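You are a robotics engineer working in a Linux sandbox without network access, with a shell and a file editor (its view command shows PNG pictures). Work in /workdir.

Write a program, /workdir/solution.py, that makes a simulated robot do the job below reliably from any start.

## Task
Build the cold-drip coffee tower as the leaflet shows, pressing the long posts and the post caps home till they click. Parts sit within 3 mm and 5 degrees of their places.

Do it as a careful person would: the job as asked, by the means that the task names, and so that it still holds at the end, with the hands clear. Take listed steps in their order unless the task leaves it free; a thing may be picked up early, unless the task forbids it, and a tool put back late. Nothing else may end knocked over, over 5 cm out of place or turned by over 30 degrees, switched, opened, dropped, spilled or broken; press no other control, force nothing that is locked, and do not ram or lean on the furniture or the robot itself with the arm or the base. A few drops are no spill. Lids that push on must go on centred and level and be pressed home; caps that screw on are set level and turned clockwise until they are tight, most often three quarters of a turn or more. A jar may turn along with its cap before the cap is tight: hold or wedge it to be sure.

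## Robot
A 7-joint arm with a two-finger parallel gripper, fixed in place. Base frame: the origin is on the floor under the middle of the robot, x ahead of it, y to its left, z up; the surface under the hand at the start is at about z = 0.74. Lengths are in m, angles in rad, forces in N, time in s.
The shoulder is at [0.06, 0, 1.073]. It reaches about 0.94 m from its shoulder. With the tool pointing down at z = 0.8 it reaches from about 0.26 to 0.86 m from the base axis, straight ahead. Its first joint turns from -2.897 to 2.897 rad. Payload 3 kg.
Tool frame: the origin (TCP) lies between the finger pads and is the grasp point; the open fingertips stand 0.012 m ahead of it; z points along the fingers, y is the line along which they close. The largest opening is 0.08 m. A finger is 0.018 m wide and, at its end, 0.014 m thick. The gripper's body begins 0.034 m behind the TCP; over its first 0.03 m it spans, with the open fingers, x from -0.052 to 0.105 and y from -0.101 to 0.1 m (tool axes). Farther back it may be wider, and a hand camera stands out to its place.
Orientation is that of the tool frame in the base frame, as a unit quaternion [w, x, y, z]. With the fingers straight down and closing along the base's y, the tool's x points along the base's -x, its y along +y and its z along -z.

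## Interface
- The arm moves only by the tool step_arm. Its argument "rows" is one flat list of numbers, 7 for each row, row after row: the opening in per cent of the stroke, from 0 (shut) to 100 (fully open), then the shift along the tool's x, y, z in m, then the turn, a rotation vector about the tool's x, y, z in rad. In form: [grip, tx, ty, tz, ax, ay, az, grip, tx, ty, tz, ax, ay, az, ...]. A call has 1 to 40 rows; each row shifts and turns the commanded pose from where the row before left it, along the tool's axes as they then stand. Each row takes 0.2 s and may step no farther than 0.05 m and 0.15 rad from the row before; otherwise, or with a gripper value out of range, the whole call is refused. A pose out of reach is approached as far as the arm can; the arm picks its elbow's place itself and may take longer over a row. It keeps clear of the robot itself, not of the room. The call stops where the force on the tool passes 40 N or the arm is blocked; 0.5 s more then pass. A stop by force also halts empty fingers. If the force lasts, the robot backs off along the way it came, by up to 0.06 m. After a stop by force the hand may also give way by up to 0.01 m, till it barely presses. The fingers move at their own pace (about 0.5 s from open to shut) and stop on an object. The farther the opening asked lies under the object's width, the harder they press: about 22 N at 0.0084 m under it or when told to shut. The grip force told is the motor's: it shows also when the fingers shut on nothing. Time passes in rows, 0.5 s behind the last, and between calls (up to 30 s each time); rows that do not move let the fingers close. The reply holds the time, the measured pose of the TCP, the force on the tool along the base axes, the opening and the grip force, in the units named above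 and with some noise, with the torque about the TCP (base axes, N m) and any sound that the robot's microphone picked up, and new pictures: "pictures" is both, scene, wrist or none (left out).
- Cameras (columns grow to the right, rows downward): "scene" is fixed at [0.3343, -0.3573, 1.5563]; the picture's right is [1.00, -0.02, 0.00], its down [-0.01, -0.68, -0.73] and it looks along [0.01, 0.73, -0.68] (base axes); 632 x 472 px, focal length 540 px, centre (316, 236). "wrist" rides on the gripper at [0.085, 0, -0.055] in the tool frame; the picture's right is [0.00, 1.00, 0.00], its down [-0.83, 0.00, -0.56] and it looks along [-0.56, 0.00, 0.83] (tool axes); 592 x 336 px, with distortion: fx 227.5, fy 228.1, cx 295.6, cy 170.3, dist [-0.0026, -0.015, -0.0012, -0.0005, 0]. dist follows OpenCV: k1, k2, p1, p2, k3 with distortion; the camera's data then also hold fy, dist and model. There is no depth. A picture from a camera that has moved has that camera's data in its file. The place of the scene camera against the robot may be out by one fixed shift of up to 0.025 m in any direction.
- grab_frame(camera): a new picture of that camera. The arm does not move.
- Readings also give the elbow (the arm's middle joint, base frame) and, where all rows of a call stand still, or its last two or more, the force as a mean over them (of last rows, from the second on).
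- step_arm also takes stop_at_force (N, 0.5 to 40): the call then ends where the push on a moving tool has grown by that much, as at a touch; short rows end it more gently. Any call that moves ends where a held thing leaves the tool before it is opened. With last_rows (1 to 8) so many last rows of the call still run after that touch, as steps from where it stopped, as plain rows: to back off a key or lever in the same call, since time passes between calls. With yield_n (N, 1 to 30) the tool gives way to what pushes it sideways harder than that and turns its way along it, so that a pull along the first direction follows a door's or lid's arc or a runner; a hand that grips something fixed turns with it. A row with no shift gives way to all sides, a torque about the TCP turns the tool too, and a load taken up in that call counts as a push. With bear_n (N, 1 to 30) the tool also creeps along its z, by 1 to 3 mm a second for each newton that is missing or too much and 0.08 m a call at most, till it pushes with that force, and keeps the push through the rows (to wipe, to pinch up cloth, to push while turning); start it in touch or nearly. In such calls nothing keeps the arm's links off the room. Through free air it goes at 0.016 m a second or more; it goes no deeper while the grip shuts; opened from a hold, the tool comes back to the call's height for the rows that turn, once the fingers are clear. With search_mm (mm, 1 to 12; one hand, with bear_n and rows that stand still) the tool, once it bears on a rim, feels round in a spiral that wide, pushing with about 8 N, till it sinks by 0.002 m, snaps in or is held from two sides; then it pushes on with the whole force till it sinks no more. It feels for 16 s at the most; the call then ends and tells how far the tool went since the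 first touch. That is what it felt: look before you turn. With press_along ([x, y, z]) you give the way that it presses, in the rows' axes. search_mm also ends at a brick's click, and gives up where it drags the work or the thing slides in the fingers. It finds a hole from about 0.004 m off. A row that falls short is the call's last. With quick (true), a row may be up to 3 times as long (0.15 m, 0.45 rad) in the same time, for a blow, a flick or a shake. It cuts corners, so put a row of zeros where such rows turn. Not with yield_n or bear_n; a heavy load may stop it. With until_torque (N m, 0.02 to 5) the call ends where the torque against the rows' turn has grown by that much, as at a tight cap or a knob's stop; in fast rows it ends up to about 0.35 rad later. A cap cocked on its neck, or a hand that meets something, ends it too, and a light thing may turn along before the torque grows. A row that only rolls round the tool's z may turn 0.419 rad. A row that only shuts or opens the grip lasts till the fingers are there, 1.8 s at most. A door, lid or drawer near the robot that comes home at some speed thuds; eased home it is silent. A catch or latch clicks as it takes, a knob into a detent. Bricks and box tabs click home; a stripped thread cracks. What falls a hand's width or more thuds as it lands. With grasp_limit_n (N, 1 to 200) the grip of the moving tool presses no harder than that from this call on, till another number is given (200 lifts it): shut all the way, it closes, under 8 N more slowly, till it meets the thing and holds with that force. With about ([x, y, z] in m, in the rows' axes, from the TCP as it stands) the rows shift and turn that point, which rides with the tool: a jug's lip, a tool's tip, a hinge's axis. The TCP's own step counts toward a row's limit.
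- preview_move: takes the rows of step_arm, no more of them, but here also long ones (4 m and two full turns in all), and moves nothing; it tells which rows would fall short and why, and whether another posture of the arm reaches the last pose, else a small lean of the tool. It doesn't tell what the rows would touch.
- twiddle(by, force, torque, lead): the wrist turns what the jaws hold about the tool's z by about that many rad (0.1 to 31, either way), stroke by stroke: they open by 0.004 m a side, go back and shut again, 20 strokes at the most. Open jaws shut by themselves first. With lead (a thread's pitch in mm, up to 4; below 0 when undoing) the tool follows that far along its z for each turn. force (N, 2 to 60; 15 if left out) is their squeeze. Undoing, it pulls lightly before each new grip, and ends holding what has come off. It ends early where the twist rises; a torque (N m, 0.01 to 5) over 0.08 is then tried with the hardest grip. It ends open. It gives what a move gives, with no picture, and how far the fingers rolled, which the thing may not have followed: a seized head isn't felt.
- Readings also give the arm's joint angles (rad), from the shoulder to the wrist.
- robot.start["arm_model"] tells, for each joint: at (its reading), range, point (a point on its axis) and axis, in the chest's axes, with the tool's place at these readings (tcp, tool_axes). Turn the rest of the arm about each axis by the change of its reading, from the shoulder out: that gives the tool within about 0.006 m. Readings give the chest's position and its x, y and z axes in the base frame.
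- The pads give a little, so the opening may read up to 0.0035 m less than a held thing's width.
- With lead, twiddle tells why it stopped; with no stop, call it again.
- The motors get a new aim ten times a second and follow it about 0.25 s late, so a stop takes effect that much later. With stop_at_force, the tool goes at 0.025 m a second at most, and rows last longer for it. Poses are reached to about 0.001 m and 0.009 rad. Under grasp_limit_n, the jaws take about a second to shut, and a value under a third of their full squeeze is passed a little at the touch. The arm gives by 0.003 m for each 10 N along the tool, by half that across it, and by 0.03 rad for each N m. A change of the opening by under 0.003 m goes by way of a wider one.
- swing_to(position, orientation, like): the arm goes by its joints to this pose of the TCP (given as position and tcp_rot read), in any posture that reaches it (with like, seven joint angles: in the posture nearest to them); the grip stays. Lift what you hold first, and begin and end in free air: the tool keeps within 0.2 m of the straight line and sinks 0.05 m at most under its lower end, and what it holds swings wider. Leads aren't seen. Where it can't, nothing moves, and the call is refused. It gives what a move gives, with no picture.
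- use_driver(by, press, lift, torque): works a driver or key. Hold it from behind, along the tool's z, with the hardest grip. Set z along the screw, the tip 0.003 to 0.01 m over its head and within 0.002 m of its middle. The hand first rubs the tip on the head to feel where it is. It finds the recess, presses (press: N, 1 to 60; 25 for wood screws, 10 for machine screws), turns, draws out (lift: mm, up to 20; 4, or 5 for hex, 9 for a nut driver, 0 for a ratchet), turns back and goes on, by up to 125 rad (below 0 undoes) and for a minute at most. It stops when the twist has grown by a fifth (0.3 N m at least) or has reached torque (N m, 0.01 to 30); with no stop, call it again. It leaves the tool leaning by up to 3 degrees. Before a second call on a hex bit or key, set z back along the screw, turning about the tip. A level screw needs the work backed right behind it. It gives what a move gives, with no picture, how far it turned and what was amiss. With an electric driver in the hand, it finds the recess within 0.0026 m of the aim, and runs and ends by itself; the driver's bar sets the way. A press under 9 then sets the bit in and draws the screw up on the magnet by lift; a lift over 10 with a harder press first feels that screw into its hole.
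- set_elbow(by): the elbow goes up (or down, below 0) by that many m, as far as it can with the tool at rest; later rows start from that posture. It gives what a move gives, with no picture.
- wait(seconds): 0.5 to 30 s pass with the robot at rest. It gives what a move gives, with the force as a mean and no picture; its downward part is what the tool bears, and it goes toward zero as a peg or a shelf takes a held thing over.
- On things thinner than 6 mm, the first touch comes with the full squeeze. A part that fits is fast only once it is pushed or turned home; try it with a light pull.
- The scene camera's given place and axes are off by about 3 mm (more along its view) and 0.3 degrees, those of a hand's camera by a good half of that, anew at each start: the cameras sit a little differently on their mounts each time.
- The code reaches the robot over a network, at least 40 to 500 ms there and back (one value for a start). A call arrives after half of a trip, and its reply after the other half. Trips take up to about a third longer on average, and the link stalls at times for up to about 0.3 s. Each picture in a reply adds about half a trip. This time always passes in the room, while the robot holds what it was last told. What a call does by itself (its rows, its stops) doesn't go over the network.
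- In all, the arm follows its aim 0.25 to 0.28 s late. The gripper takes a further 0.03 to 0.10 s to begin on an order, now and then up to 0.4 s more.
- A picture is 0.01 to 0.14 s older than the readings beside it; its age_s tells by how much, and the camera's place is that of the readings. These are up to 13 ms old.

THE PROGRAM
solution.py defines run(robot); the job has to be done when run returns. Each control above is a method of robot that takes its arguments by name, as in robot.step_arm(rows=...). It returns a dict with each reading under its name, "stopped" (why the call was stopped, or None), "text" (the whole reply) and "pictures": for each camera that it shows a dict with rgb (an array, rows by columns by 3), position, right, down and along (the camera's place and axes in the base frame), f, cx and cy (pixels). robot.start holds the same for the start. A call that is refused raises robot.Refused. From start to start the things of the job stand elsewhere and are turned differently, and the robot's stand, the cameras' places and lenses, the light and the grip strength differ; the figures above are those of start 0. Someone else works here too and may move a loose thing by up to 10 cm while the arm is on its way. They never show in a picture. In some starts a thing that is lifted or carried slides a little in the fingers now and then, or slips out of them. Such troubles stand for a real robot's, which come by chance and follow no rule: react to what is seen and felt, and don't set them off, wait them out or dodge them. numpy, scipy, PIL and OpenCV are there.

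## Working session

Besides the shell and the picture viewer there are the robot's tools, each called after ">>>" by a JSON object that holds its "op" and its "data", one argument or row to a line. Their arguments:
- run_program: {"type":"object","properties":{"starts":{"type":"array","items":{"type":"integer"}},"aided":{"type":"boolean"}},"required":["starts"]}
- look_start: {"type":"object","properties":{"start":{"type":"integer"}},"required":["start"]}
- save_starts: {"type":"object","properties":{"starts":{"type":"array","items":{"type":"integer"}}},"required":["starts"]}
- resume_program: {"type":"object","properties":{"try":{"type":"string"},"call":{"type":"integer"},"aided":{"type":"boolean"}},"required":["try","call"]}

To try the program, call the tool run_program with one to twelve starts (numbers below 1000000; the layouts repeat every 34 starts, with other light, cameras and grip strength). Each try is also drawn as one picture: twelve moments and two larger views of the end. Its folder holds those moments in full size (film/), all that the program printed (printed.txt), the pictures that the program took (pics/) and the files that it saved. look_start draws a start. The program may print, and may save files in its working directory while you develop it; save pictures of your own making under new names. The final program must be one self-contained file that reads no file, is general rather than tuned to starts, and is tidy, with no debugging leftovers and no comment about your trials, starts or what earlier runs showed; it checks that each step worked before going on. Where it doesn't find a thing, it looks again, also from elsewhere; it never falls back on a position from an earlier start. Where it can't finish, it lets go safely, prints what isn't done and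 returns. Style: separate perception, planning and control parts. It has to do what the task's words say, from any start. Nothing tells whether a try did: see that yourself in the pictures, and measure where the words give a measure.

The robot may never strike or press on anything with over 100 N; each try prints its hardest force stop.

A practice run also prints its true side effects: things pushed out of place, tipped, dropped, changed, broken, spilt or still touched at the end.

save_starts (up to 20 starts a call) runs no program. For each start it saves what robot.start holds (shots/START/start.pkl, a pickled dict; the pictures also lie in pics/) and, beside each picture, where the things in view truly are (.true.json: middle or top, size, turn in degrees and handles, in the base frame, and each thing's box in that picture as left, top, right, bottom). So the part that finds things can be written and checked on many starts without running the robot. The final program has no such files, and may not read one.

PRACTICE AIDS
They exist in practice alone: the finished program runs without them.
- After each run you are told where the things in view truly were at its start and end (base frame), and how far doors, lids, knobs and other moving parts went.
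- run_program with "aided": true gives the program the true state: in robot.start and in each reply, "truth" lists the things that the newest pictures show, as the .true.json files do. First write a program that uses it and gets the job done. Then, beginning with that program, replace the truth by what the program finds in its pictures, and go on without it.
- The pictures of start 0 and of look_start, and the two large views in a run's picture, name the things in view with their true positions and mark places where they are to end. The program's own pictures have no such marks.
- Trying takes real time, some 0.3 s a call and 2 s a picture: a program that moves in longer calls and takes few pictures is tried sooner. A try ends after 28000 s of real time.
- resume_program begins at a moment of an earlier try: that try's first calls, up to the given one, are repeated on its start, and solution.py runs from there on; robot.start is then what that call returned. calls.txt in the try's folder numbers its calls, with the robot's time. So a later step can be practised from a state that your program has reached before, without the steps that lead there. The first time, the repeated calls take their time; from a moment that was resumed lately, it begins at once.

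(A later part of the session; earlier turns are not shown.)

View /workdir/view/mont0.png

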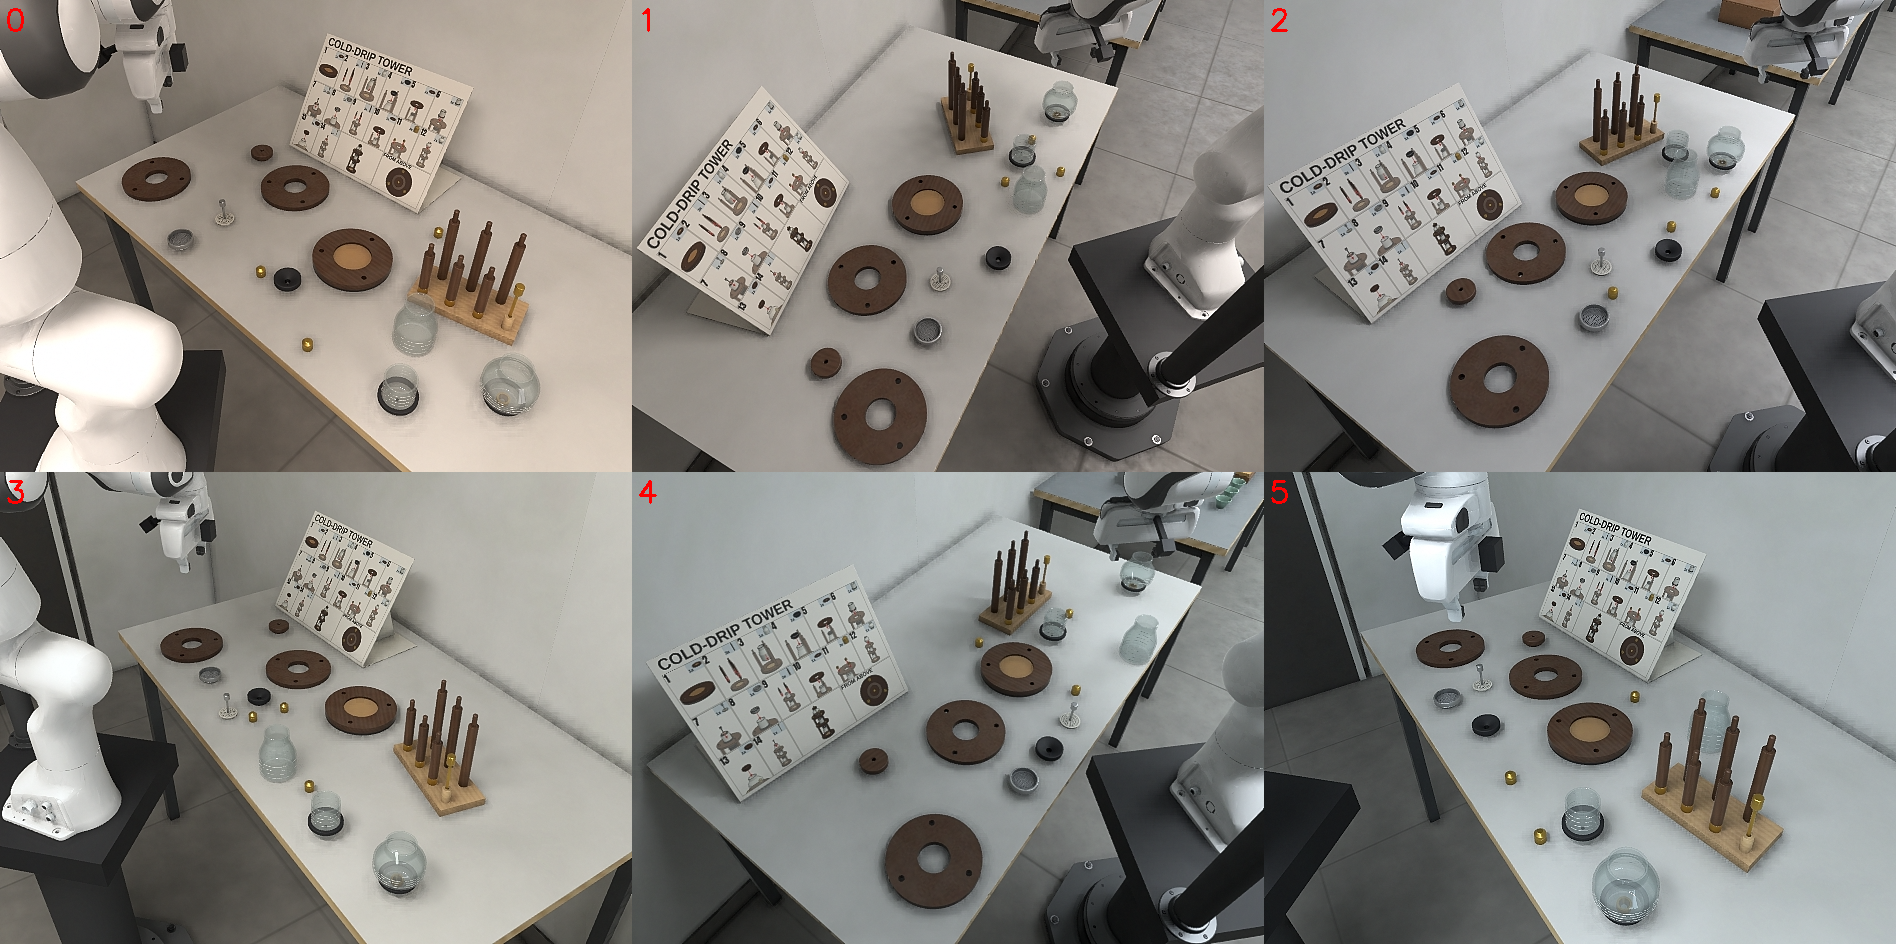

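View /workdir/view/mont2.png

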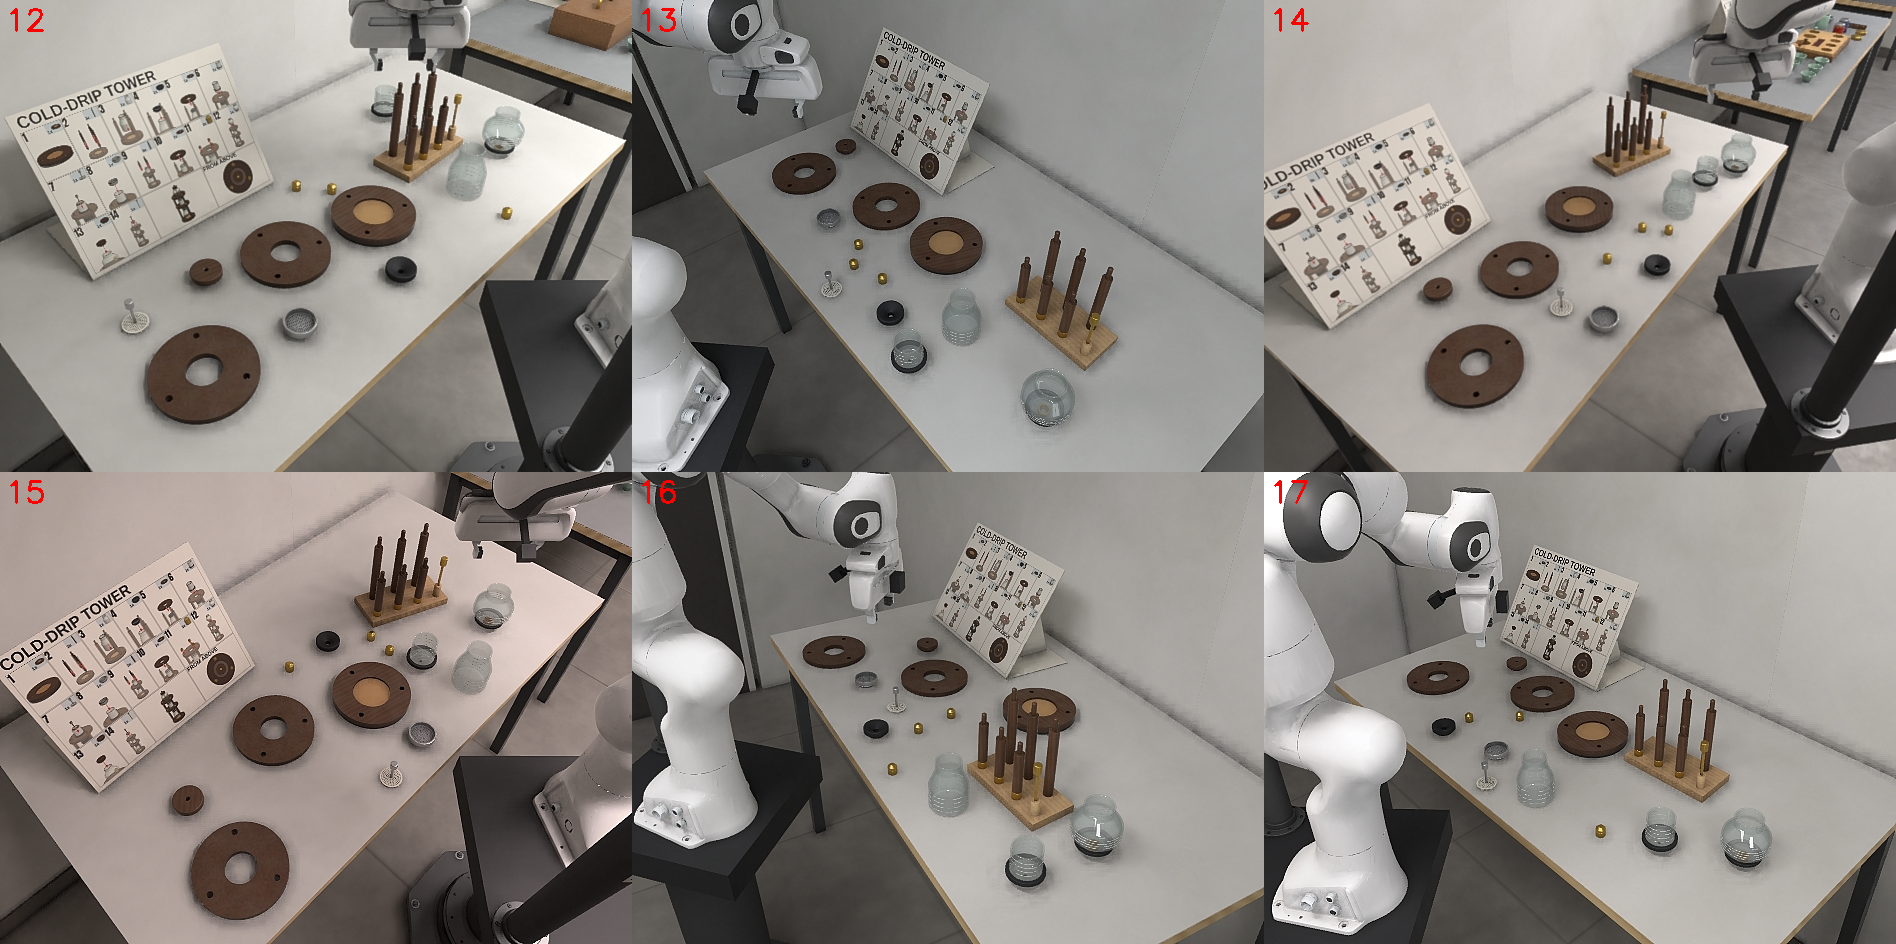

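```bash
cd /workdir; cat > dev/lay.py <<'E'
import json,numpy as np,collections
R=collections.defaultdict(list)
for s in range(34):
    t=json.load(open(f'shots/{s}/pics/000_scene.true.json'))['things']
    print(s,len(t),' '.join(f"{x['name'].split()[0][:4]}{x['name'].split()[1][:3]}({x['centre'][0]:.2f},{x['centre'][1]:.2f})" for x in t if 'post' not in x['name'] or 'cap' in x['name']), 'z',t[0]['foot_top_z'])
    for x in t: R[x['name']].append([np.hypot(*x['centre'][:2]),np.degrees(np.arctan2(x['centre'][1],x['centre'][0])),*x['size'],*x['foot_top_z']])
for k,v in R.items():
    v=np.array(v); print(k,len(v),v.min(0).round(3),v.max(0).round(3))
E
python3 dev/lay.py | cut -c1-260
```

```text
0 16 towebas(0.41,0.43) rounshe(0.29,0.69) rounshe(-0.06,0.73) glascar(0.51,0.23) funnlid(0.28,0.38) groucyl(0.47,0.11) filtdis(0.13,0.57) showlid(0.04,0.50) watefla(0.64,0.10) flaslid(0.20,0.83) valvnee(0.68,0.25) postcap(0.22,0.40) z [0.74, 0.762]
1 16 towebas(0.37,0.50) rounshe(0.22,0.68) rounshe(-0.07,0.72) glascar(0.31,0.26) funnlid(0.18,0.39) groucyl(0.44,0.23) filtdis(0.16,0.53) showlid(0.06,0.59) watefla(0.56,0.07) flaslid(0.06,0.80) valvnee(0.69,0.28) postcap(0.38,0.30) z [0.74, 0.762]
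2 16 towebas(0.51,0.49) rounshe(0.37,0.66) rounshe(0.09,0.74) glascar(0.51,0.27) funnlid(0.32,0.37) groucyl(0.62,0.25) filtdis(0.30,0.52) showlid(0.18,0.56) watefla(0.58,0.14) flaslid(0.28,0.80) valvnee(0.73,0.28) postcap(0.47,0.20) z [0.74, 0.762]
3 16 towebas(0.55,0.41) rounshe(0.36,0.56) rounshe(0.05,0.62) glascar(0.41,0.18) funnlid(0.30,0.41) groucyl(0.54,0.04) filtdis(0.24,0.35) showlid(0.15,0.48) watefla(0.69,-0.06) flaslid(0.26,0.76) valvnee(0.75,0.15) postcap(0.37,0.39) z [0.74, 0.762]
4 16 towebas(0.42,0.32) rounshe(0.26,0.46) rounshe(-0.01,0.56) glascar(0.44,0.01) funnlid(0.18,0.30) groucyl(0.54,0.19) filtdis(0.26,0.23) showlid(0.12,0.37) watefla(0.71,-0.09) flaslid(0.20,0.66) valvnee(0.70,0.18) postcap(0.34,0.19) z [0.74, 0.762]
5 16 towebas(0.56,0.43) rounshe(0.42,0.61) rounshe(0.15,0.69) glascar(0.79,0.46) funnlid(0.35,0.41) groucyl(0.59,0.19) filtdis(0.29,0.55) showlid(0.23,0.48) watefla(0.67,0.07) flaslid(0.35,0.76) valvnee(0.84,0.20) postcap(0.53,0.17) z [0.74, 0.762]
6 16 towebas(0.42,0.39) rounshe(0.29,0.55) rounshe(0.04,0.64) glascar(0.49,0.19) funnlid(0.24,0.33) groucyl(0.53,0.01) filtdis(0.20,0.72) showlid(0.14,0.41) watefla(0.69,0.09) flaslid(0.25,0.78) valvnee(0.76,0.21) postcap(0.19,0.47) z [0.74, 0.762]
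7 16 towebas(0.59,0.08) rounshe(0.66,0.32) rounshe(0.58,0.54) glascar(0.47,-0.17) funnlid(0.43,0.22) groucyl(0.64,-0.22) filtdis(0.52,0.35) showlid(0.44,0.38) watefla(0.52,-0.32) flaslid(0.74,0.55) valvnee(0.73,-0.20) postcap(0.48,-0.06) z [0.74, 0.762]
8 16 towebas(0.52,0.47) rounshe(0.38,0.66) rounshe(0.11,0.76) glascar(0.56,0.15) funnlid(0.32,0.44) groucyl(0.66,0.05) filtdis(0.37,0.34) showlid(0.20,0.58) watefla(0.83,0.03) flaslid(0.30,0.80) valvnee(0.71,0.17) postcap(0.59,0.36) z [0.74, 0.762]
9 16 towebas(0.43,0.51) rounshe(0.24,0.64) rounshe(0.04,0.65) glascar(0.44,0.17) funnlid(0.25,0.38) groucyl(0.62,0.44) filtdis(0.22,0.46) showlid(0.15,0.41) watefla(0.55,0.03) flaslid(0.18,0.82) valvnee(0.59,0.22) postcap(0.32,0.35) z [0.74, 0.762]
10 16 towebas(0.58,0.56) rounshe(0.33,0.66) rounshe(0.07,0.69) glascar(0.51,0.16) funnlid(0.24,0.41) groucyl(0.70,0.13) filtdis(0.49,0.47) showlid(0.16,0.50) watefla(0.86,0.23) flaslid(0.18,0.77) valvnee(0.64,0.21) postcap(0.41,0.25) z [0.74, 0.762]
11 16 towebas(0.50,0.35) rounshe(0.34,0.47) rounshe(0.17,0.61) glascar(0.59,0.10) funnlid(0.20,0.28) groucyl(0.80,0.03) filtdis(0.38,0.25) showlid(0.15,0.36) watefla(0.68,-0.14) flaslid(0.26,0.24) valvnee(0.75,0.16) postcap(0.62,0.20) z [0.74, 0.762]
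12 16 towebas(0.33,0.40) rounshe(0.23,0.57) rounshe(-0.03,0.69) glascar(0.43,0.20) funnlid(0.18,0.37) groucyl(0.73,0.34) filtdis(0.07,0.81) showlid(0.06,0.54) watefla(0.57,0.09) flaslid(0.17,0.71) valvnee(0.60,0.20) postcap(0.42,0.48) z [0.74, 0.762]
13 16 towebas(0.46,-0.46) rounshe(0.59,-0.29) rounshe(0.70,-0.05) glascar(0.23,-0.50) funnlid(0.26,-0.36) groucyl(0.15,-0.41) filtdis(0.32,-0.22) showlid(0.53,-0.16) watefla(0.07,-0.66) flaslid(0.82,-0.14) valvnee(0.20,-0.74) postcap(0.35,-0.33) z [0.74, 0.762
14 16 towebas(0.43,0.47) rounshe(0.25,0.63) rounshe(0.01,0.72) glascar(0.40,0.23) funnlid(0.20,0.34) groucyl(0.50,0.13) filtdis(0.12,0.56) showlid(0.08,0.48) watefla(0.55,0.02) flaslid(0.20,0.80) valvnee(0.68,0.20) postcap(0.34,0.34) z [0.74, 0.762]
15 16 towebas(0.31,0.39) rounshe(0.22,0.59) rounshe(-0.07,0.63) glascar(0.36,0.17) funnlid(0.46,0.48) groucyl(0.41,0.27) filtdis(0.11,0.36) showlid(0.21,0.29) watefla(0.53,0.09) flaslid(0.06,0.74) valvnee(0.62,0.21) postcap(0.48,0.37) z [0.74, 0.762]
16 16 towebas(0.58,0.51) rounshe(0.30,0.59) rounshe(-0.00,0.65) glascar(0.47,0.15) funnlid(0.24,0.33) groucyl(0.64,0.01) filtdis(0.25,0.44) showlid(0.14,0.52) watefla(0.74,0.11) flaslid(0.23,0.75) valvnee(0.63,0.15) postcap(0.33,0.36) z [0.74, 0.762]
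17 16 towebas(0.45,0.48) rounshe(0.32,0.67) rounshe(0.02,0.75) glascar(0.34,0.27) funnlid(0.09,0.50) groucyl(0.58,0.13) filtdis(0.23,0.30) showlid(0.23,0.41) watefla(0.73,0.10) flaslid(0.23,0.82) valvnee(0.68,0.29) postcap(0.27,0.56) z [0.74, 0.762]
18 16 towebas(0.58,0.10) rounshe(0.54,0.32) rounshe(0.46,0.58) glascar(0.48,-0.08) funnlid(0.42,0.04) groucyl(0.48,-0.21) filtdis(0.38,0.38) showlid(0.40,0.14) watefla(0.56,-0.41) flaslid(0.63,0.56) valvnee(0.59,-0.25) postcap(0.37,0.31) z [0.74, 0.762]
19 16 towebas(0.55,-0.06) rounshe(0.57,0.18) rounshe(0.48,0.44) glascar(0.35,-0.24) funnlid(0.30,-0.05) groucyl(0.68,-0.31) filtdis(0.35,0.11) showlid(0.38,-0.01) watefla(0.35,-0.42) flaslid(0.64,0.39) valvnee(0.48,-0.40) postcap(0.34,0.20) z [0.74, 0.762]
20 16 towebas(0.49,0.54) rounshe(0.31,0.64) rounshe(0.01,0.71) glascar(0.54,0.29) funnlid(0.12,0.61) groucyl(0.34,0.30) filtdis(0.24,0.53) showlid(0.11,0.50) watefla(0.64,0.08) flaslid(0.21,0.80) valvnee(0.78,0.32) postcap(0.37,0.45) z [0.74, 0.762]
21 16 towebas(0.76,0.01) rounshe(0.73,0.22) rounshe(0.59,0.48) glascar(0.55,-0.18) funnlid(0.58,0.24) groucyl(0.54,-0.35) filtdis(0.56,-0.05) showlid(0.49,0.16) watefla(0.60,-0.47) flaslid(0.75,0.40) valvnee(0.82,-0.30) postcap(0.59,0.10) z [0.74, 0.762]
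22 16 towebas(0.34,0.46) rounshe(0.22,0.67) rounshe(-0.02,0.76) glascar(0.47,0.28) funnlid(0.19,0.35) groucyl(0.39,0.17) filtdis(0.16,0.46) showlid(0.10,0.59) watefla(0.51,0.14) flaslid(0.11,0.85) valvnee(0.65,0.31) postcap(0.01,0.53) z [0.74, 0.762]
23 16 towebas(0.43,0.39) rounshe(0.31,0.55) rounshe(0.09,0.64) glascar(0.42,0.18) funnlid(0.22,0.34) groucyl(0.72,0.47) filtdis(0.55,0.51) showlid(0.12,0.43) watefla(0.67,0.01) flaslid(0.24,0.73) valvnee(0.67,0.21) postcap(0.30,0.30) z [0.74, 0.762]
24 16 towebas(0.55,0.08) rounshe(0.64,0.37) rounshe(0.44,0.53) glascar(0.51,-0.11) funnlid(0.37,0.05) groucyl(0.55,-0.25) filtdis(0.39,0.19) showlid(0.46,0.27) watefla(0.38,-0.36) flaslid(0.66,0.55) valvnee(0.67,-0.26) postcap(0.43,-0.08) z [0.74, 0.762]
25 16 towebas(0.48,0.40) rounshe(0.28,0.58) rounshe(0.07,0.76) glascar(0.70,0.47) funnlid(0.53,0.57) groucyl(0.50,0.18) filtdis(0.33,0.31) showlid(0.12,0.50) watefla(0.69,-0.02) flaslid(0.32,0.75) valvnee(0.73,0.20) postcap(0.56,0.27) z [0.74, 0.762]
26 16 towebas(0.50,0.37) rounshe(0.34,0.53) rounshe(0.01,0.60) glascar(0.48,0.12) funnlid(0.32,0.20) groucyl(0.71,0.41) filtdis(0.28,0.36) showlid(0.14,0.36) watefla(0.65,-0.10) flaslid(0.22,0.66) valvnee(0.69,0.11) postcap(0.36,0.24) z [0.74, 0.762]
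27 16 towebas(0.36,0.49) rounshe(0.18,0.60) rounshe(-0.04,0.74) glascar(0.41,0.25) funnlid(0.06,0.41) groucyl(0.35,0.13) filtdis(0.07,0.53) showlid(-0.03,0.51) watefla(0.54,0.07) flaslid(0.17,0.80) valvnee(0.58,0.26) postcap(0.22,0.42) z [0.74, 0.762]
28 16 towebas(0.42,0.29) rounshe(0.33,0.52) rounshe(0.02,0.58) glascar(0.60,0.40) funnlid(0.46,0.10) groucyl(0.55,0.01) filtdis(0.23,0.33) showlid(0.12,0.35) watefla(0.67,-0.09) flaslid(0.23,0.67) valvnee(0.76,0.16) postcap(0.25,0.20) z [0.74, 0.762]
29 16 towebas(0.36,0.36) rounshe(0.24,0.55) rounshe(-0.01,0.66) glascar(0.31,0.19) funnlid(0.20,0.38) groucyl(0.58,0.16) filtdis(0.23,0.31) showlid(0.03,0.45) watefla(0.45,-0.00) flaslid(0.15,0.77) valvnee(0.77,0.27) postcap(0.48,0.47) z [0.74, 0.762]
30 16 towebas(0.37,0.35) rounshe(0.26,0.56) rounshe(-0.01,0.59) glascar(0.41,0.16) funnlid(0.44,0.50) groucyl(0.53,0.08) filtdis(0.25,0.20) showlid(0.06,0.42) watefla(0.65,-0.08) flaslid(0.16,0.71) valvnee(0.66,0.20) postcap(0.34,0.20) z [0.74, 0.762]
31 16 towebas(0.52,0.36) rounshe(0.36,0.59) rounshe(0.11,0.68) glascar(0.42,0.24) funnlid(0.30,0.42) groucyl(0.91,0.21) filtdis(0.24,0.47) showlid(0.15,0.41) watefla(0.65,0.02) flaslid(0.29,0.81) valvnee(0.73,0.16) postcap(0.30,0.30) z [0.74, 0.762]
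32 16 towebas(0.52,0.44) rounshe(0.33,0.63) rounshe(0.06,0.70) glascar(0.39,0.27) funnlid(0.27,0.47) groucyl(0.62,0.18) filtdis(0.53,0.61) showlid(0.16,0.46) watefla(0.66,0.00) flaslid(0.20,0.83) valvnee(0.72,0.21) postcap(0.26,0.39) z [0.74, 0.762]
33 16 towebas(0.40,0.49) rounshe(0.22,0.62) rounshe(-0.01,0.74) glascar(0.38,0.26) funnlid(0.09,0.49) groucyl(0.53,0.04) filtdis(0.19,0.43) showlid(0.03,0.55) watefla(0.62,0.13) flaslid(0.16,0.81) valvnee(0.70,0.32) postcap(0.49,0.29) z [0.74, 0.762]
tower base 34 [ 4.9400e-01 -4.4625e+01  1.6800e-01  1.6800e-01  2.2000e-02  7.4000e-01
  7.6200e-01] [8.0900e-01 5.3773e+01 1.6800e-01 1.6800e-01 2.2000e-02 7.4000e-01
 7.6200e-01]
short post 102 [ 5.2500e-01 -7.1736e+01  2.0000e-02  2.0000e-02  1.2900e-01  7.5800e-01
  8.8700e-01] [8.5000e-01 3.9528e+01 2.0000e-02 2.0000e-02 1.2900e-01 7.5800e-01
 8.8700e-01]
round shelf 68 [ 5.3100e-01 -2.6371e+01  1.6800e-01  1.6800e-01  1.2000e-02  7.4000e-01
  7.5200e-01] [7.9000e-01 9.5952e+01 1.6800e-01 1.6800e-01 1.2000e-02 7.4000e-01
 7.5200e-01]
glass carafe 34 [  0.362 -65.002   0.076   0.076   0.105   0.74    0.845] [ 0.91  40.327  0.076  0.076  0.105  0.74   0.845]
funnel lid 34 [ 3.0200e-01 -5.4326e+01  5.4000e-02  5.4000e-02  2.0000e-02  7.4000e-01
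  7.6000e-01] [7.8300e-01 8.2044e+01 5.4000e-02 5.4000e-02 2.0000e-02 7.4000e-01
 7.6000e-01]
grounds cylinder 34 [ 3.7300e-01 -6.9413e+01  6.6000e-02  6.6000e-02  7.5000e-02  7.4000e-01
  8.1500e-01] [ 0.937 41.174  0.066  0.066  0.075  0.74   0.815]
filter disc 34 [  0.316 -35.053   0.044   0.044   0.058   0.74    0.798] [8.1600e-01 8.5359e+01 4.4000e-02 4.4000e-02 5.8000e-02 7.4000e-01
 7.9800e-01]
shower lid 34 [  0.354 -17.217   0.056   0.056   0.019   0.74    0.759] [6.120e-01 9.359e+01 5.600e-02 5.600e-02 1.900e-02 7.400e-01 7.590e-01]
water flask 34 [  0.452 -83.603   0.088   0.088   0.105   0.74    0.845] [ 0.894 15.171  0.088  0.088  0.105  0.74   0.845]
flask lid 34 [ 0.355 -9.598  0.056  0.056  0.02   0.74   0.76 ] [9.2200e-01 8.5827e+01 5.6000e-02 5.6000e-02 2.0000e-02 7.4000e-01
 7.6000e-01]
valve needle 34 [ 6.2400e-01 -7.5256e+01  1.6000e-02  1.6000e-02  1.2700e-01  7.4400e-01
  8.7100e-01] [8.7400e-01 2.5422e+01 1.6000e-02 1.6000e-02 1.2700e-01 7.4400e-01
 8.7100e-01]
long post 34 [ 5.8300e-01 -6.3367e+01  2.0000e-02  2.0000e-02  1.8900e-01  7.4500e-01
  9.3400e-01] [8.6400e-01 3.8041e+01 2.0000e-02 2.0000e-02 1.8900e-01 7.4500e-01
 9.3400e-01]
post cap 34 [ 3.2000e-01 -4.2879e+01  2.0000e-02  2.0000e-02  2.2000e-02  7.4000e-01
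  7.6200e-01] [6.920e-01 8.871e+01 2.000e-02 2.000e-02 2.200e-02 7.400e-01 7.620e-01]
```

```bash
cd /workdir; cat > dev/lib0.py <<'E'
import numpy as np, cv2, pickle, time
from scipy.spatial.transform import Rotation as Rot
def qR(q): return Rot.from_quat([q[1],q[2],q[3],q[0]]).as_matrix()
def Rq(R):
    q=Rot.from_matrix(R).as_quat(); return [float(q[3]),float(q[0]),float(q[1]),float(q[2])]
def Rz(a): return Rot.from_rotvec([0,0,a]).as_matrix()
def rv(v): return Rot.from_rotvec(v).as_matrix()
DOWN=np.diag([-1.,1,-1])
def down(yaw,pitch=0.):
    "camera looks along yaw; pitch>0 leans the fingers forward (along yaw)"
    return Rz(yaw)@rv([0,-pitch,0])@DOWN
CAMP=np.array([0.085,0,-0.055])
class Arm:
    def __init__(s,robot):
        s.r=robot; s.grip=100; s.take(robot.start); s.n=0
    def take(s,d):
        s.d=d; s.p=np.array(d['position']); s.R=qR(d['tcp_rot']); s.f=np.array(d['contact_force']); s.w=d['grip_width']; s.q=np.array(d['joint angles'])
        return d
    def rows(s,p,R,step=0.045,astep=0.14,p0=None,R0=None):
        p0=s.p if p0 is None else p0; R0=s.R if R0 is None else R0
        dv=Rot.from_matrix(R0.T@R).as_rotvec(); dp=np.array(p)-p0
        n=max(1,int(np.ceil(max(np.linalg.norm(dp)/step,np.linalg.norm(dv)/astep))))
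        out=[];Rc=R0
        for i in range(n):
            out.append([s.grip,*(Rc.T@dp/n),*(dv/n)]); Rc=Rc@rv(dv/n)
        return out
    def go(s,p,R=None,step=0.045,**kw):
        R=s.R if R is None else R
        rows=s.rows(p,R,step)
        for i in range(0,len(rows),40):
            d=s.take(s.r.step_arm(rows=[float(x) for r in rows[i:i+40] for x in r],**kw))
            if d['stopped']: print('stopped',d['stopped']); break
        return d
    def jaw(s,g,**kw):
        s.grip=g
        return s.take(s.r.step_arm(rows=[g,0,0,0,0,0,0],**kw))
    def pic(s,name,cam='wrist'):
        d=s.r.grab_frame(camera=cam); p=d['pictures'][cam]
        pickle.dump(dict(p,tcp=s.p,R=s.R,truth=d.get('truth')),open(name+'.pkl','wb'))
        return p
def ray(c,u,v):
    d=np.array(c['along'])+np.array(c['right'])*(u-c['cx'])/c['f']+np.array(c['down'])*(v-c['cy'])/c.get('fy',c['f'])
    return d
def hit(c,u,v,z):
    d=ray(c,u,v); return np.array(c['position'])+d*(z-c['position'][2])/d[2]
E
python3 - <<'E'
import sys; sys.path.insert(0,'/workdir/dev')
from lib0 import *
c=pickle.load(open('/workdir/shots/0/start.pkl','rb'))['pictures']['scene']
a=hit(c,290,147,.74);b=hit(c,422,212,.74);print(a,b,np.linalg.norm(a-b))
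e=(b-a)/np.linalg.norm(b-a)
for P,uv in((a,(328,33)),(b,(474,87))):
    d=ray(c,*uv); t=(P-c['position'])@e/(d@e); print(c['position']+t*d)
for uv in((77,184),(283,85),(410,471),(631,243)): print(hit(c,*uv,.74))
E
```

```text
[0.28630509 0.86025951 0.74      ] [0.59647244 0.58827386 0.74      ] 0.41252877015966277
[0.38794241 0.97616481 1.0001717 ]
[0.69020435 0.69516397 0.99816739]
[-0.23421674  0.70838793  0.74      ]
[0.25834983 1.20546663 0.74      ]
[ 0.48224044 -0.00848174  0.74      ]
[1.03450837 0.47715485 0.74      ]
```

```bash
cd /workdir; cat dev/lib0.py > solution.py; cat >> solution.py <<'E'
def run(robot):
    A=Arm(robot)
    a=np.array([0.286,0.860,0.74]);b=np.array([0.596,0.588,0.74]);up=np.array([0.098,0.111,0.259])
    e=b-a; n=np.cross(e,up); n/=np.linalg.norm(n); print(n)
    yaw=np.arctan2(-n[1],-n[0]); R=down(yaw,np.radians(27))
    k=0
    for (u,v,d) in [(.5,.55,.27),(.2,.8,.15),(.5,.8,.15),(.8,.8,.15),(.8,.5,.15),(.5,.5,.15),(.2,.5,.15),(.2,.25,.16),(.5,.25,.16),(.8,.25,.16)]:
        c=a+u*e+v*up+d*n
        p=c-R@CAMP
        print(p)
        r=A.go(p,R); r=A.go(p,R); print(r['text'])
        A.pic(f'leaf{k}'); k+=1
E
```

```text
(no output)
```

>>> {"op": "run_program", "data": {
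  "starts": [0]
}}

```text
start 0: the program ran to its end; ended at 24 s after 30 calls; force stops 0; side effects: none; picture: runs/004_start0/film.png
truly, at the start (base frame, m): tower base middle [0.413, 0.434, 0.751], turned -43.0 degrees; short post middle [0.544, 0.336, 0.822], turned -32.0 degrees; short post middle [0.591, 0.306, 0.822], turned -32.0 degrees; short post middle [0.639, 0.276, 0.822], turned -32.0 degrees; round shelf middle [0.289, 0.687, 0.746], turned -44.0 degrees; round shelf middle [-0.057, 0.729, 0.746], turned 21.0 degrees; glass carafe middle [0.512, 0.233, 0.792], turned 8.0 degrees; funnel lid middle [0.278, 0.376, 0.75], turned 48.0 degrees; grounds cylinder middle [0.467, 0.107, 0.777], turned 148.0 degrees; filter disc middle [0.129, 0.574, 0.769], turned -62.0 degrees; shower lid middle [0.042, 0.499, 0.749], turned -53.0 degrees; water flask middle [0.643, 0.104, 0.792], turned 35.0 degrees; flask lid middle [0.2, 0.827, 0.75], turned 119.0 degrees; valve needle middle [0.683, 0.247, 0.807], turned -32.0 degrees; long post middle [0.589, 0.373, 0.839], turned -32.0 degrees; post cap middle [0.222, 0.403, 0.751], turned 125.0 degrees
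truly, at the end (base frame, m): tower base middle [0.413, 0.434, 0.751], turned -43.0 degrees; short post middle [0.544, 0.336, 0.822], turned -32.0 degrees; short post middle [0.591, 0.306, 0.822], turned -32.0 degrees; short post middle [0.639, 0.276, 0.822], turned -32.0 degrees; round shelf middle [0.289, 0.687, 0.746], turned -44.0 degrees; glass carafe middle [0.512, 0.233, 0.792], turned 8.0 degrees; funnel lid middle [0.278, 0.376, 0.75], turned 48.0 degrees; grounds cylinder middle [0.467, 0.107, 0.777], turned 148.0 degrees; filter disc middle [0.129, 0.574, 0.769], turned -62.0 degrees; shower lid middle [0.042, 0.499, 0.749], turned -53.0 degrees; water flask middle [0.643, 0.104, 0.792], turned 35.0 degrees; valve needle middle [0.683, 0.247, 0.807], turned -32.0 degrees; long post middle [0.589, 0.373, 0.839], turned -32.0 degrees; post cap middle [0.222, 0.403, 0.751], turned 125.0 degrees; long post middle [0.64, 0.341, 0.839], turned -32.0 degrees; post cap middle [0.318, 0.22, 0.751], turned -180.0 degrees

[0.47053305 0.7573134  0.93353129]
t: 14.9
position: [0.4705, 0.7574, 0.9344]
tcp_rot: [0.213, -0.4, 0.886, 0.096]
contact_force: [0.5, -0.2, 0.3]
torque: [0.03, -0.01, 0.0]
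grip_width: 0.0802
gripper_force: 0.0
joint angles: [1.005, 1.004, 0.136, 1.021, -0.332, 0.681, 0.417]
elbow: [0.218, 0.2659, 1.174]
joints allow a turn about the tool's z of: [1.92, -4.189]
chest position: [-0.0001, 0.0001, 1.0731]
chest axes: [[1.0, 0.0, 0.0], [0.0, 1.0, 0.0], [0.0, 0.0, 1.0]]
[0.37753305 0.8389134  0.93353129]
t: 17.4
position: [0.389, 0.824, 0.9343]
tcp_rot: [0.212, -0.402, 0.885, 0.098]
contact_force: [0.3, 1.1, 0.0]
torque: [-0.04, 0.01, 0.04]
grip_width: 0.0802
gripper_force: 0.0
joint angles: [1.203, 1.293, 0.047, 0.483, -0.248, 0.93, 0.457]
elbow: [0.1741, 0.3061, 1.0781]
out of reach, approached as far as the arm can: row 1 (row 1: the arm is stretched; short by 0.018 m and 0.0 rad)
joints allow a turn about the tool's z of: [1.745, -4.189]
chest position: [-0.0001, 0.0002, 1.0731]
chest axes: [[1.0, 0.0, 0.0], [0.0, 1.0, -0.0001], [0.0, 0.0001, 1.0]]
[0.34730736 0.8046378  0.87374445]
t: 19.7
position: [0.3486, 0.8045, 0.8738]
tcp_rot: [0.21, -0.403, 0.886, 0.095]
contact_force: [-0.8, 0.3, 0.0]
torque: [-0.02, 0.0, -0.03]
grip_width: 0.0802
gripper_force: 0.1
joint angles: [1.173, 1.08, 0.119, 1.021, -0.442, 0.646, 0.654]
elbow: [0.1756, 0.2967, 1.151]
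joints allow a turn about the tool's z of: [1.745, -4.538]
chest position: [-0.0001, 0.0001, 1.0731]
chest axes: [[1.0, 0.0, 0.0], [0.0, 1.0, 0.0], [0.0, 0.0, 1.0]]
[0.44030736 0.7230378  0.87374445]
t: 21.7
position: [0.4403, 0.7229, 0.8745]
tcp_rot: [0.211, -0.399, 0.887, 0.097]
contact_force: [-0.6, 0.0, 0.2]
torque: [0.01, -0.04, -0.04]
grip_width: 0.0802
gripper_force: 0.1
joint angles: [0.986, 0.911, 0.133, 1.346, -0.442, 0.459, 0.552]
elbow: [0.2127, 0.2522, 1.2019]
joints allow a turn about the tool's z of: [2.094, -4.363]
chest position: [-0.0002, 0.0001, 1.0731]
chest axes: [[1.0, 0.0, 0.0001], [0.0, 1.0, 0.0], [-0.0001, 0.0, 1.0]]
[0.53330736 0.6414378  0.87374445]
t: 23.7
position: [0.5335, 0.6406, 0.8722]
tcp_rot: [0.215, -0.4, 0.886, 0.091]
contact_force: [0.6, 0.2, -0.4]
torque: [0.02, -0.01, -0.01]
grip_width: 0.0802
gripper_force: 0.0
joint angles: [0.785, 0.852, 0.171, 1.478, -0.419, 0.374, 0.377]
elbow: [0.2567, 0.2164, 1.219]
joints allow a turn about the tool's z of: [2.443, -4.363]
chest position: [-0.0001, 0.0001, 1.0731]
chest axes: [[1.0, 0.0, 0.0], [0.0, 1.0, 0.0], [0.0, 0.0, 1.0]]
```

```bash
cd /workdir; ls -R runs/004_start0 | head -70; cat runs/004_start0/calls.txt | cut -c1-200| head; cat > dev/show.py <<'E'
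import sys,pickle,cv2,numpy as np
# show.py out cols scale files...
out,cols,sc=sys.argv[1],int(sys.argv[2]),float(sys.argv[3])
ims=[]
for f in sys.argv[4:]:
    im=cv2.cvtColor(pickle.load(open(f,'rb'))['rgb'],cv2.COLOR_RGB2BGR) if f.endswith('pkl') else cv2.imread(f)
    im=cv2.resize(im,None,fx=sc,fy=sc,interpolation=cv2.INTER_CUBIC if sc>1 else cv2.INTER_AREA)
    cv2.putText(im,f.split('/')[-1][:-4],(3,14),0,.5,(0,0,255),1)
    ims.append(im)
h=max(i.shape[0] for i in ims);w=max(i.shape[1] for i in ims)
ims=[cv2.copyMakeBorder(i,0,h-i.shape[0],0,w-i.shape[1],0) for i in ims]
while len(ims)%cols: ims.append(ims[0]*0)
cv2.imwrite(out,np.vstack([np.hstack(ims[i:i+cols]) for i in range(0,len(ims),cols)]))
E
D=runs/004_start0; F=$(dirname $(find $D -name leaf0.pkl)); python3 dev/show.py view/a.png 3 1 $F/leaf[0-8].pkl
```

```text
runs/004_start0:
calls.txt
film
film.png
leaf0.pkl
leaf1.pkl
leaf2.pkl
leaf3.pkl
leaf4.pkl
leaf5.pkl
leaf6.pkl
leaf7.pkl
leaf8.pkl
leaf9.pkl
pics
printed.txt
solution.py

runs/004_start0/film:
00_0s.png
01_0s.png
02_6s.png
03_6s.png
04_11s.png
05_11s.png
06_16s.png
07_16s.png
08_22s.png
09_22s.png
10_24s.png
11_24s.png

runs/004_start0/pics:
000_scene.json
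000_scene.png
000_wrist.json
000_wrist.png
003_wrist.json
003_wrist.png
007_wrist.json
007_wrist.png
010_wrist.json
010_wrist.png
013_wrist.json
013_wrist.png
017_wrist.json
017_wrist.png
020_wrist.json
020_wrist.png
024_wrist.json
024_wrist.png
027_wrist.json
027_wrist.png
031_wrist.json
031_wrist.png
034_wrist.json
034_wrist.png
1 2.4 s step_arm
2 3.2 s step_arm
3 3.2 s grab_frame
4 5.0 s step_arm
5 5.8 s step_arm
6 5.8 s grab_frame
7 6.7 s step_arm
8 7.9 s step_arm
9 7.9 s grab_frame
10 9.8 s step_arm
```

View /workdir/view/a.png

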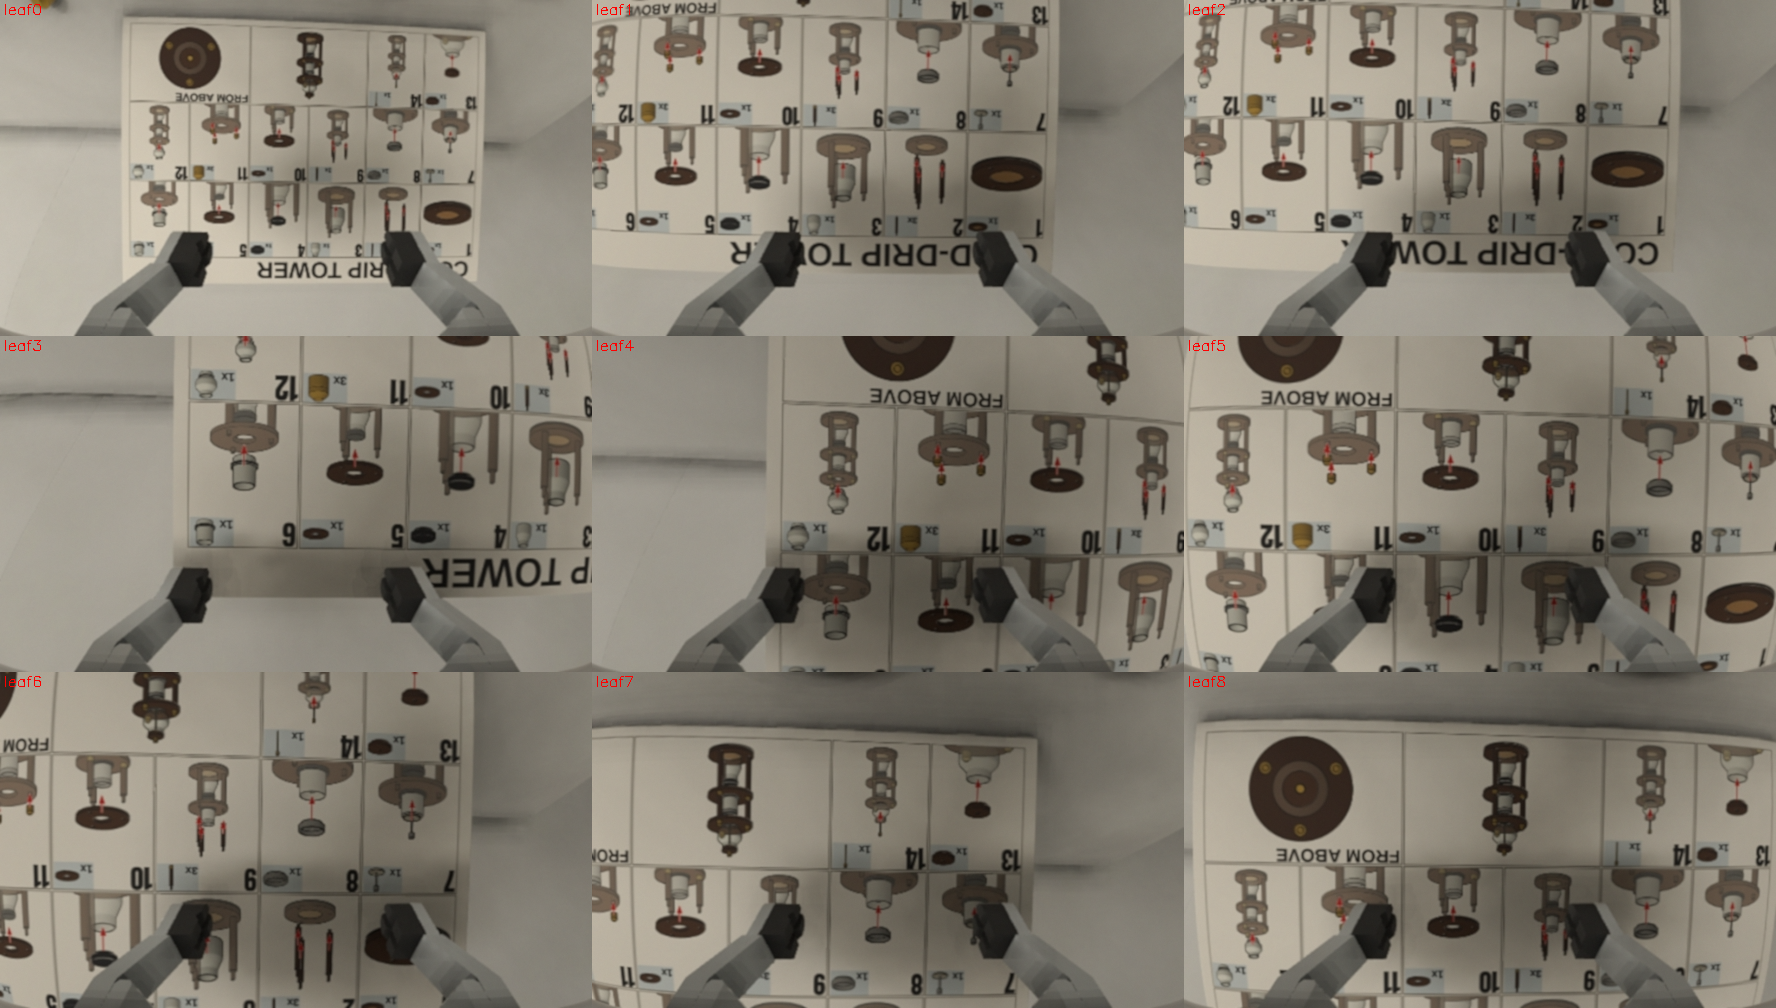

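```bash
cd /workdir; python3 - <<'E'
import pickle,cv2,numpy as np
def L(k): return cv2.cvtColor(pickle.load(open(f'runs/004_start0/leaf{k}.pkl','rb'))['rgb'],cv2.COLOR_RGB2BGR)[::-1,::-1]
def U(im): 
    im=cv2.resize(im,None,fx=3,fy=3,interpolation=cv2.INTER_LANCZOS4); return np.clip(im*1.35,0,255).astype('uint8')
cv2.imwrite('view/a.png',np.vstack([U(L(3)[110:280,0:592]),U(L(5)[110:280]),U(L(6)[110:336,0:592])]))
E
```

```text
(no output)
```

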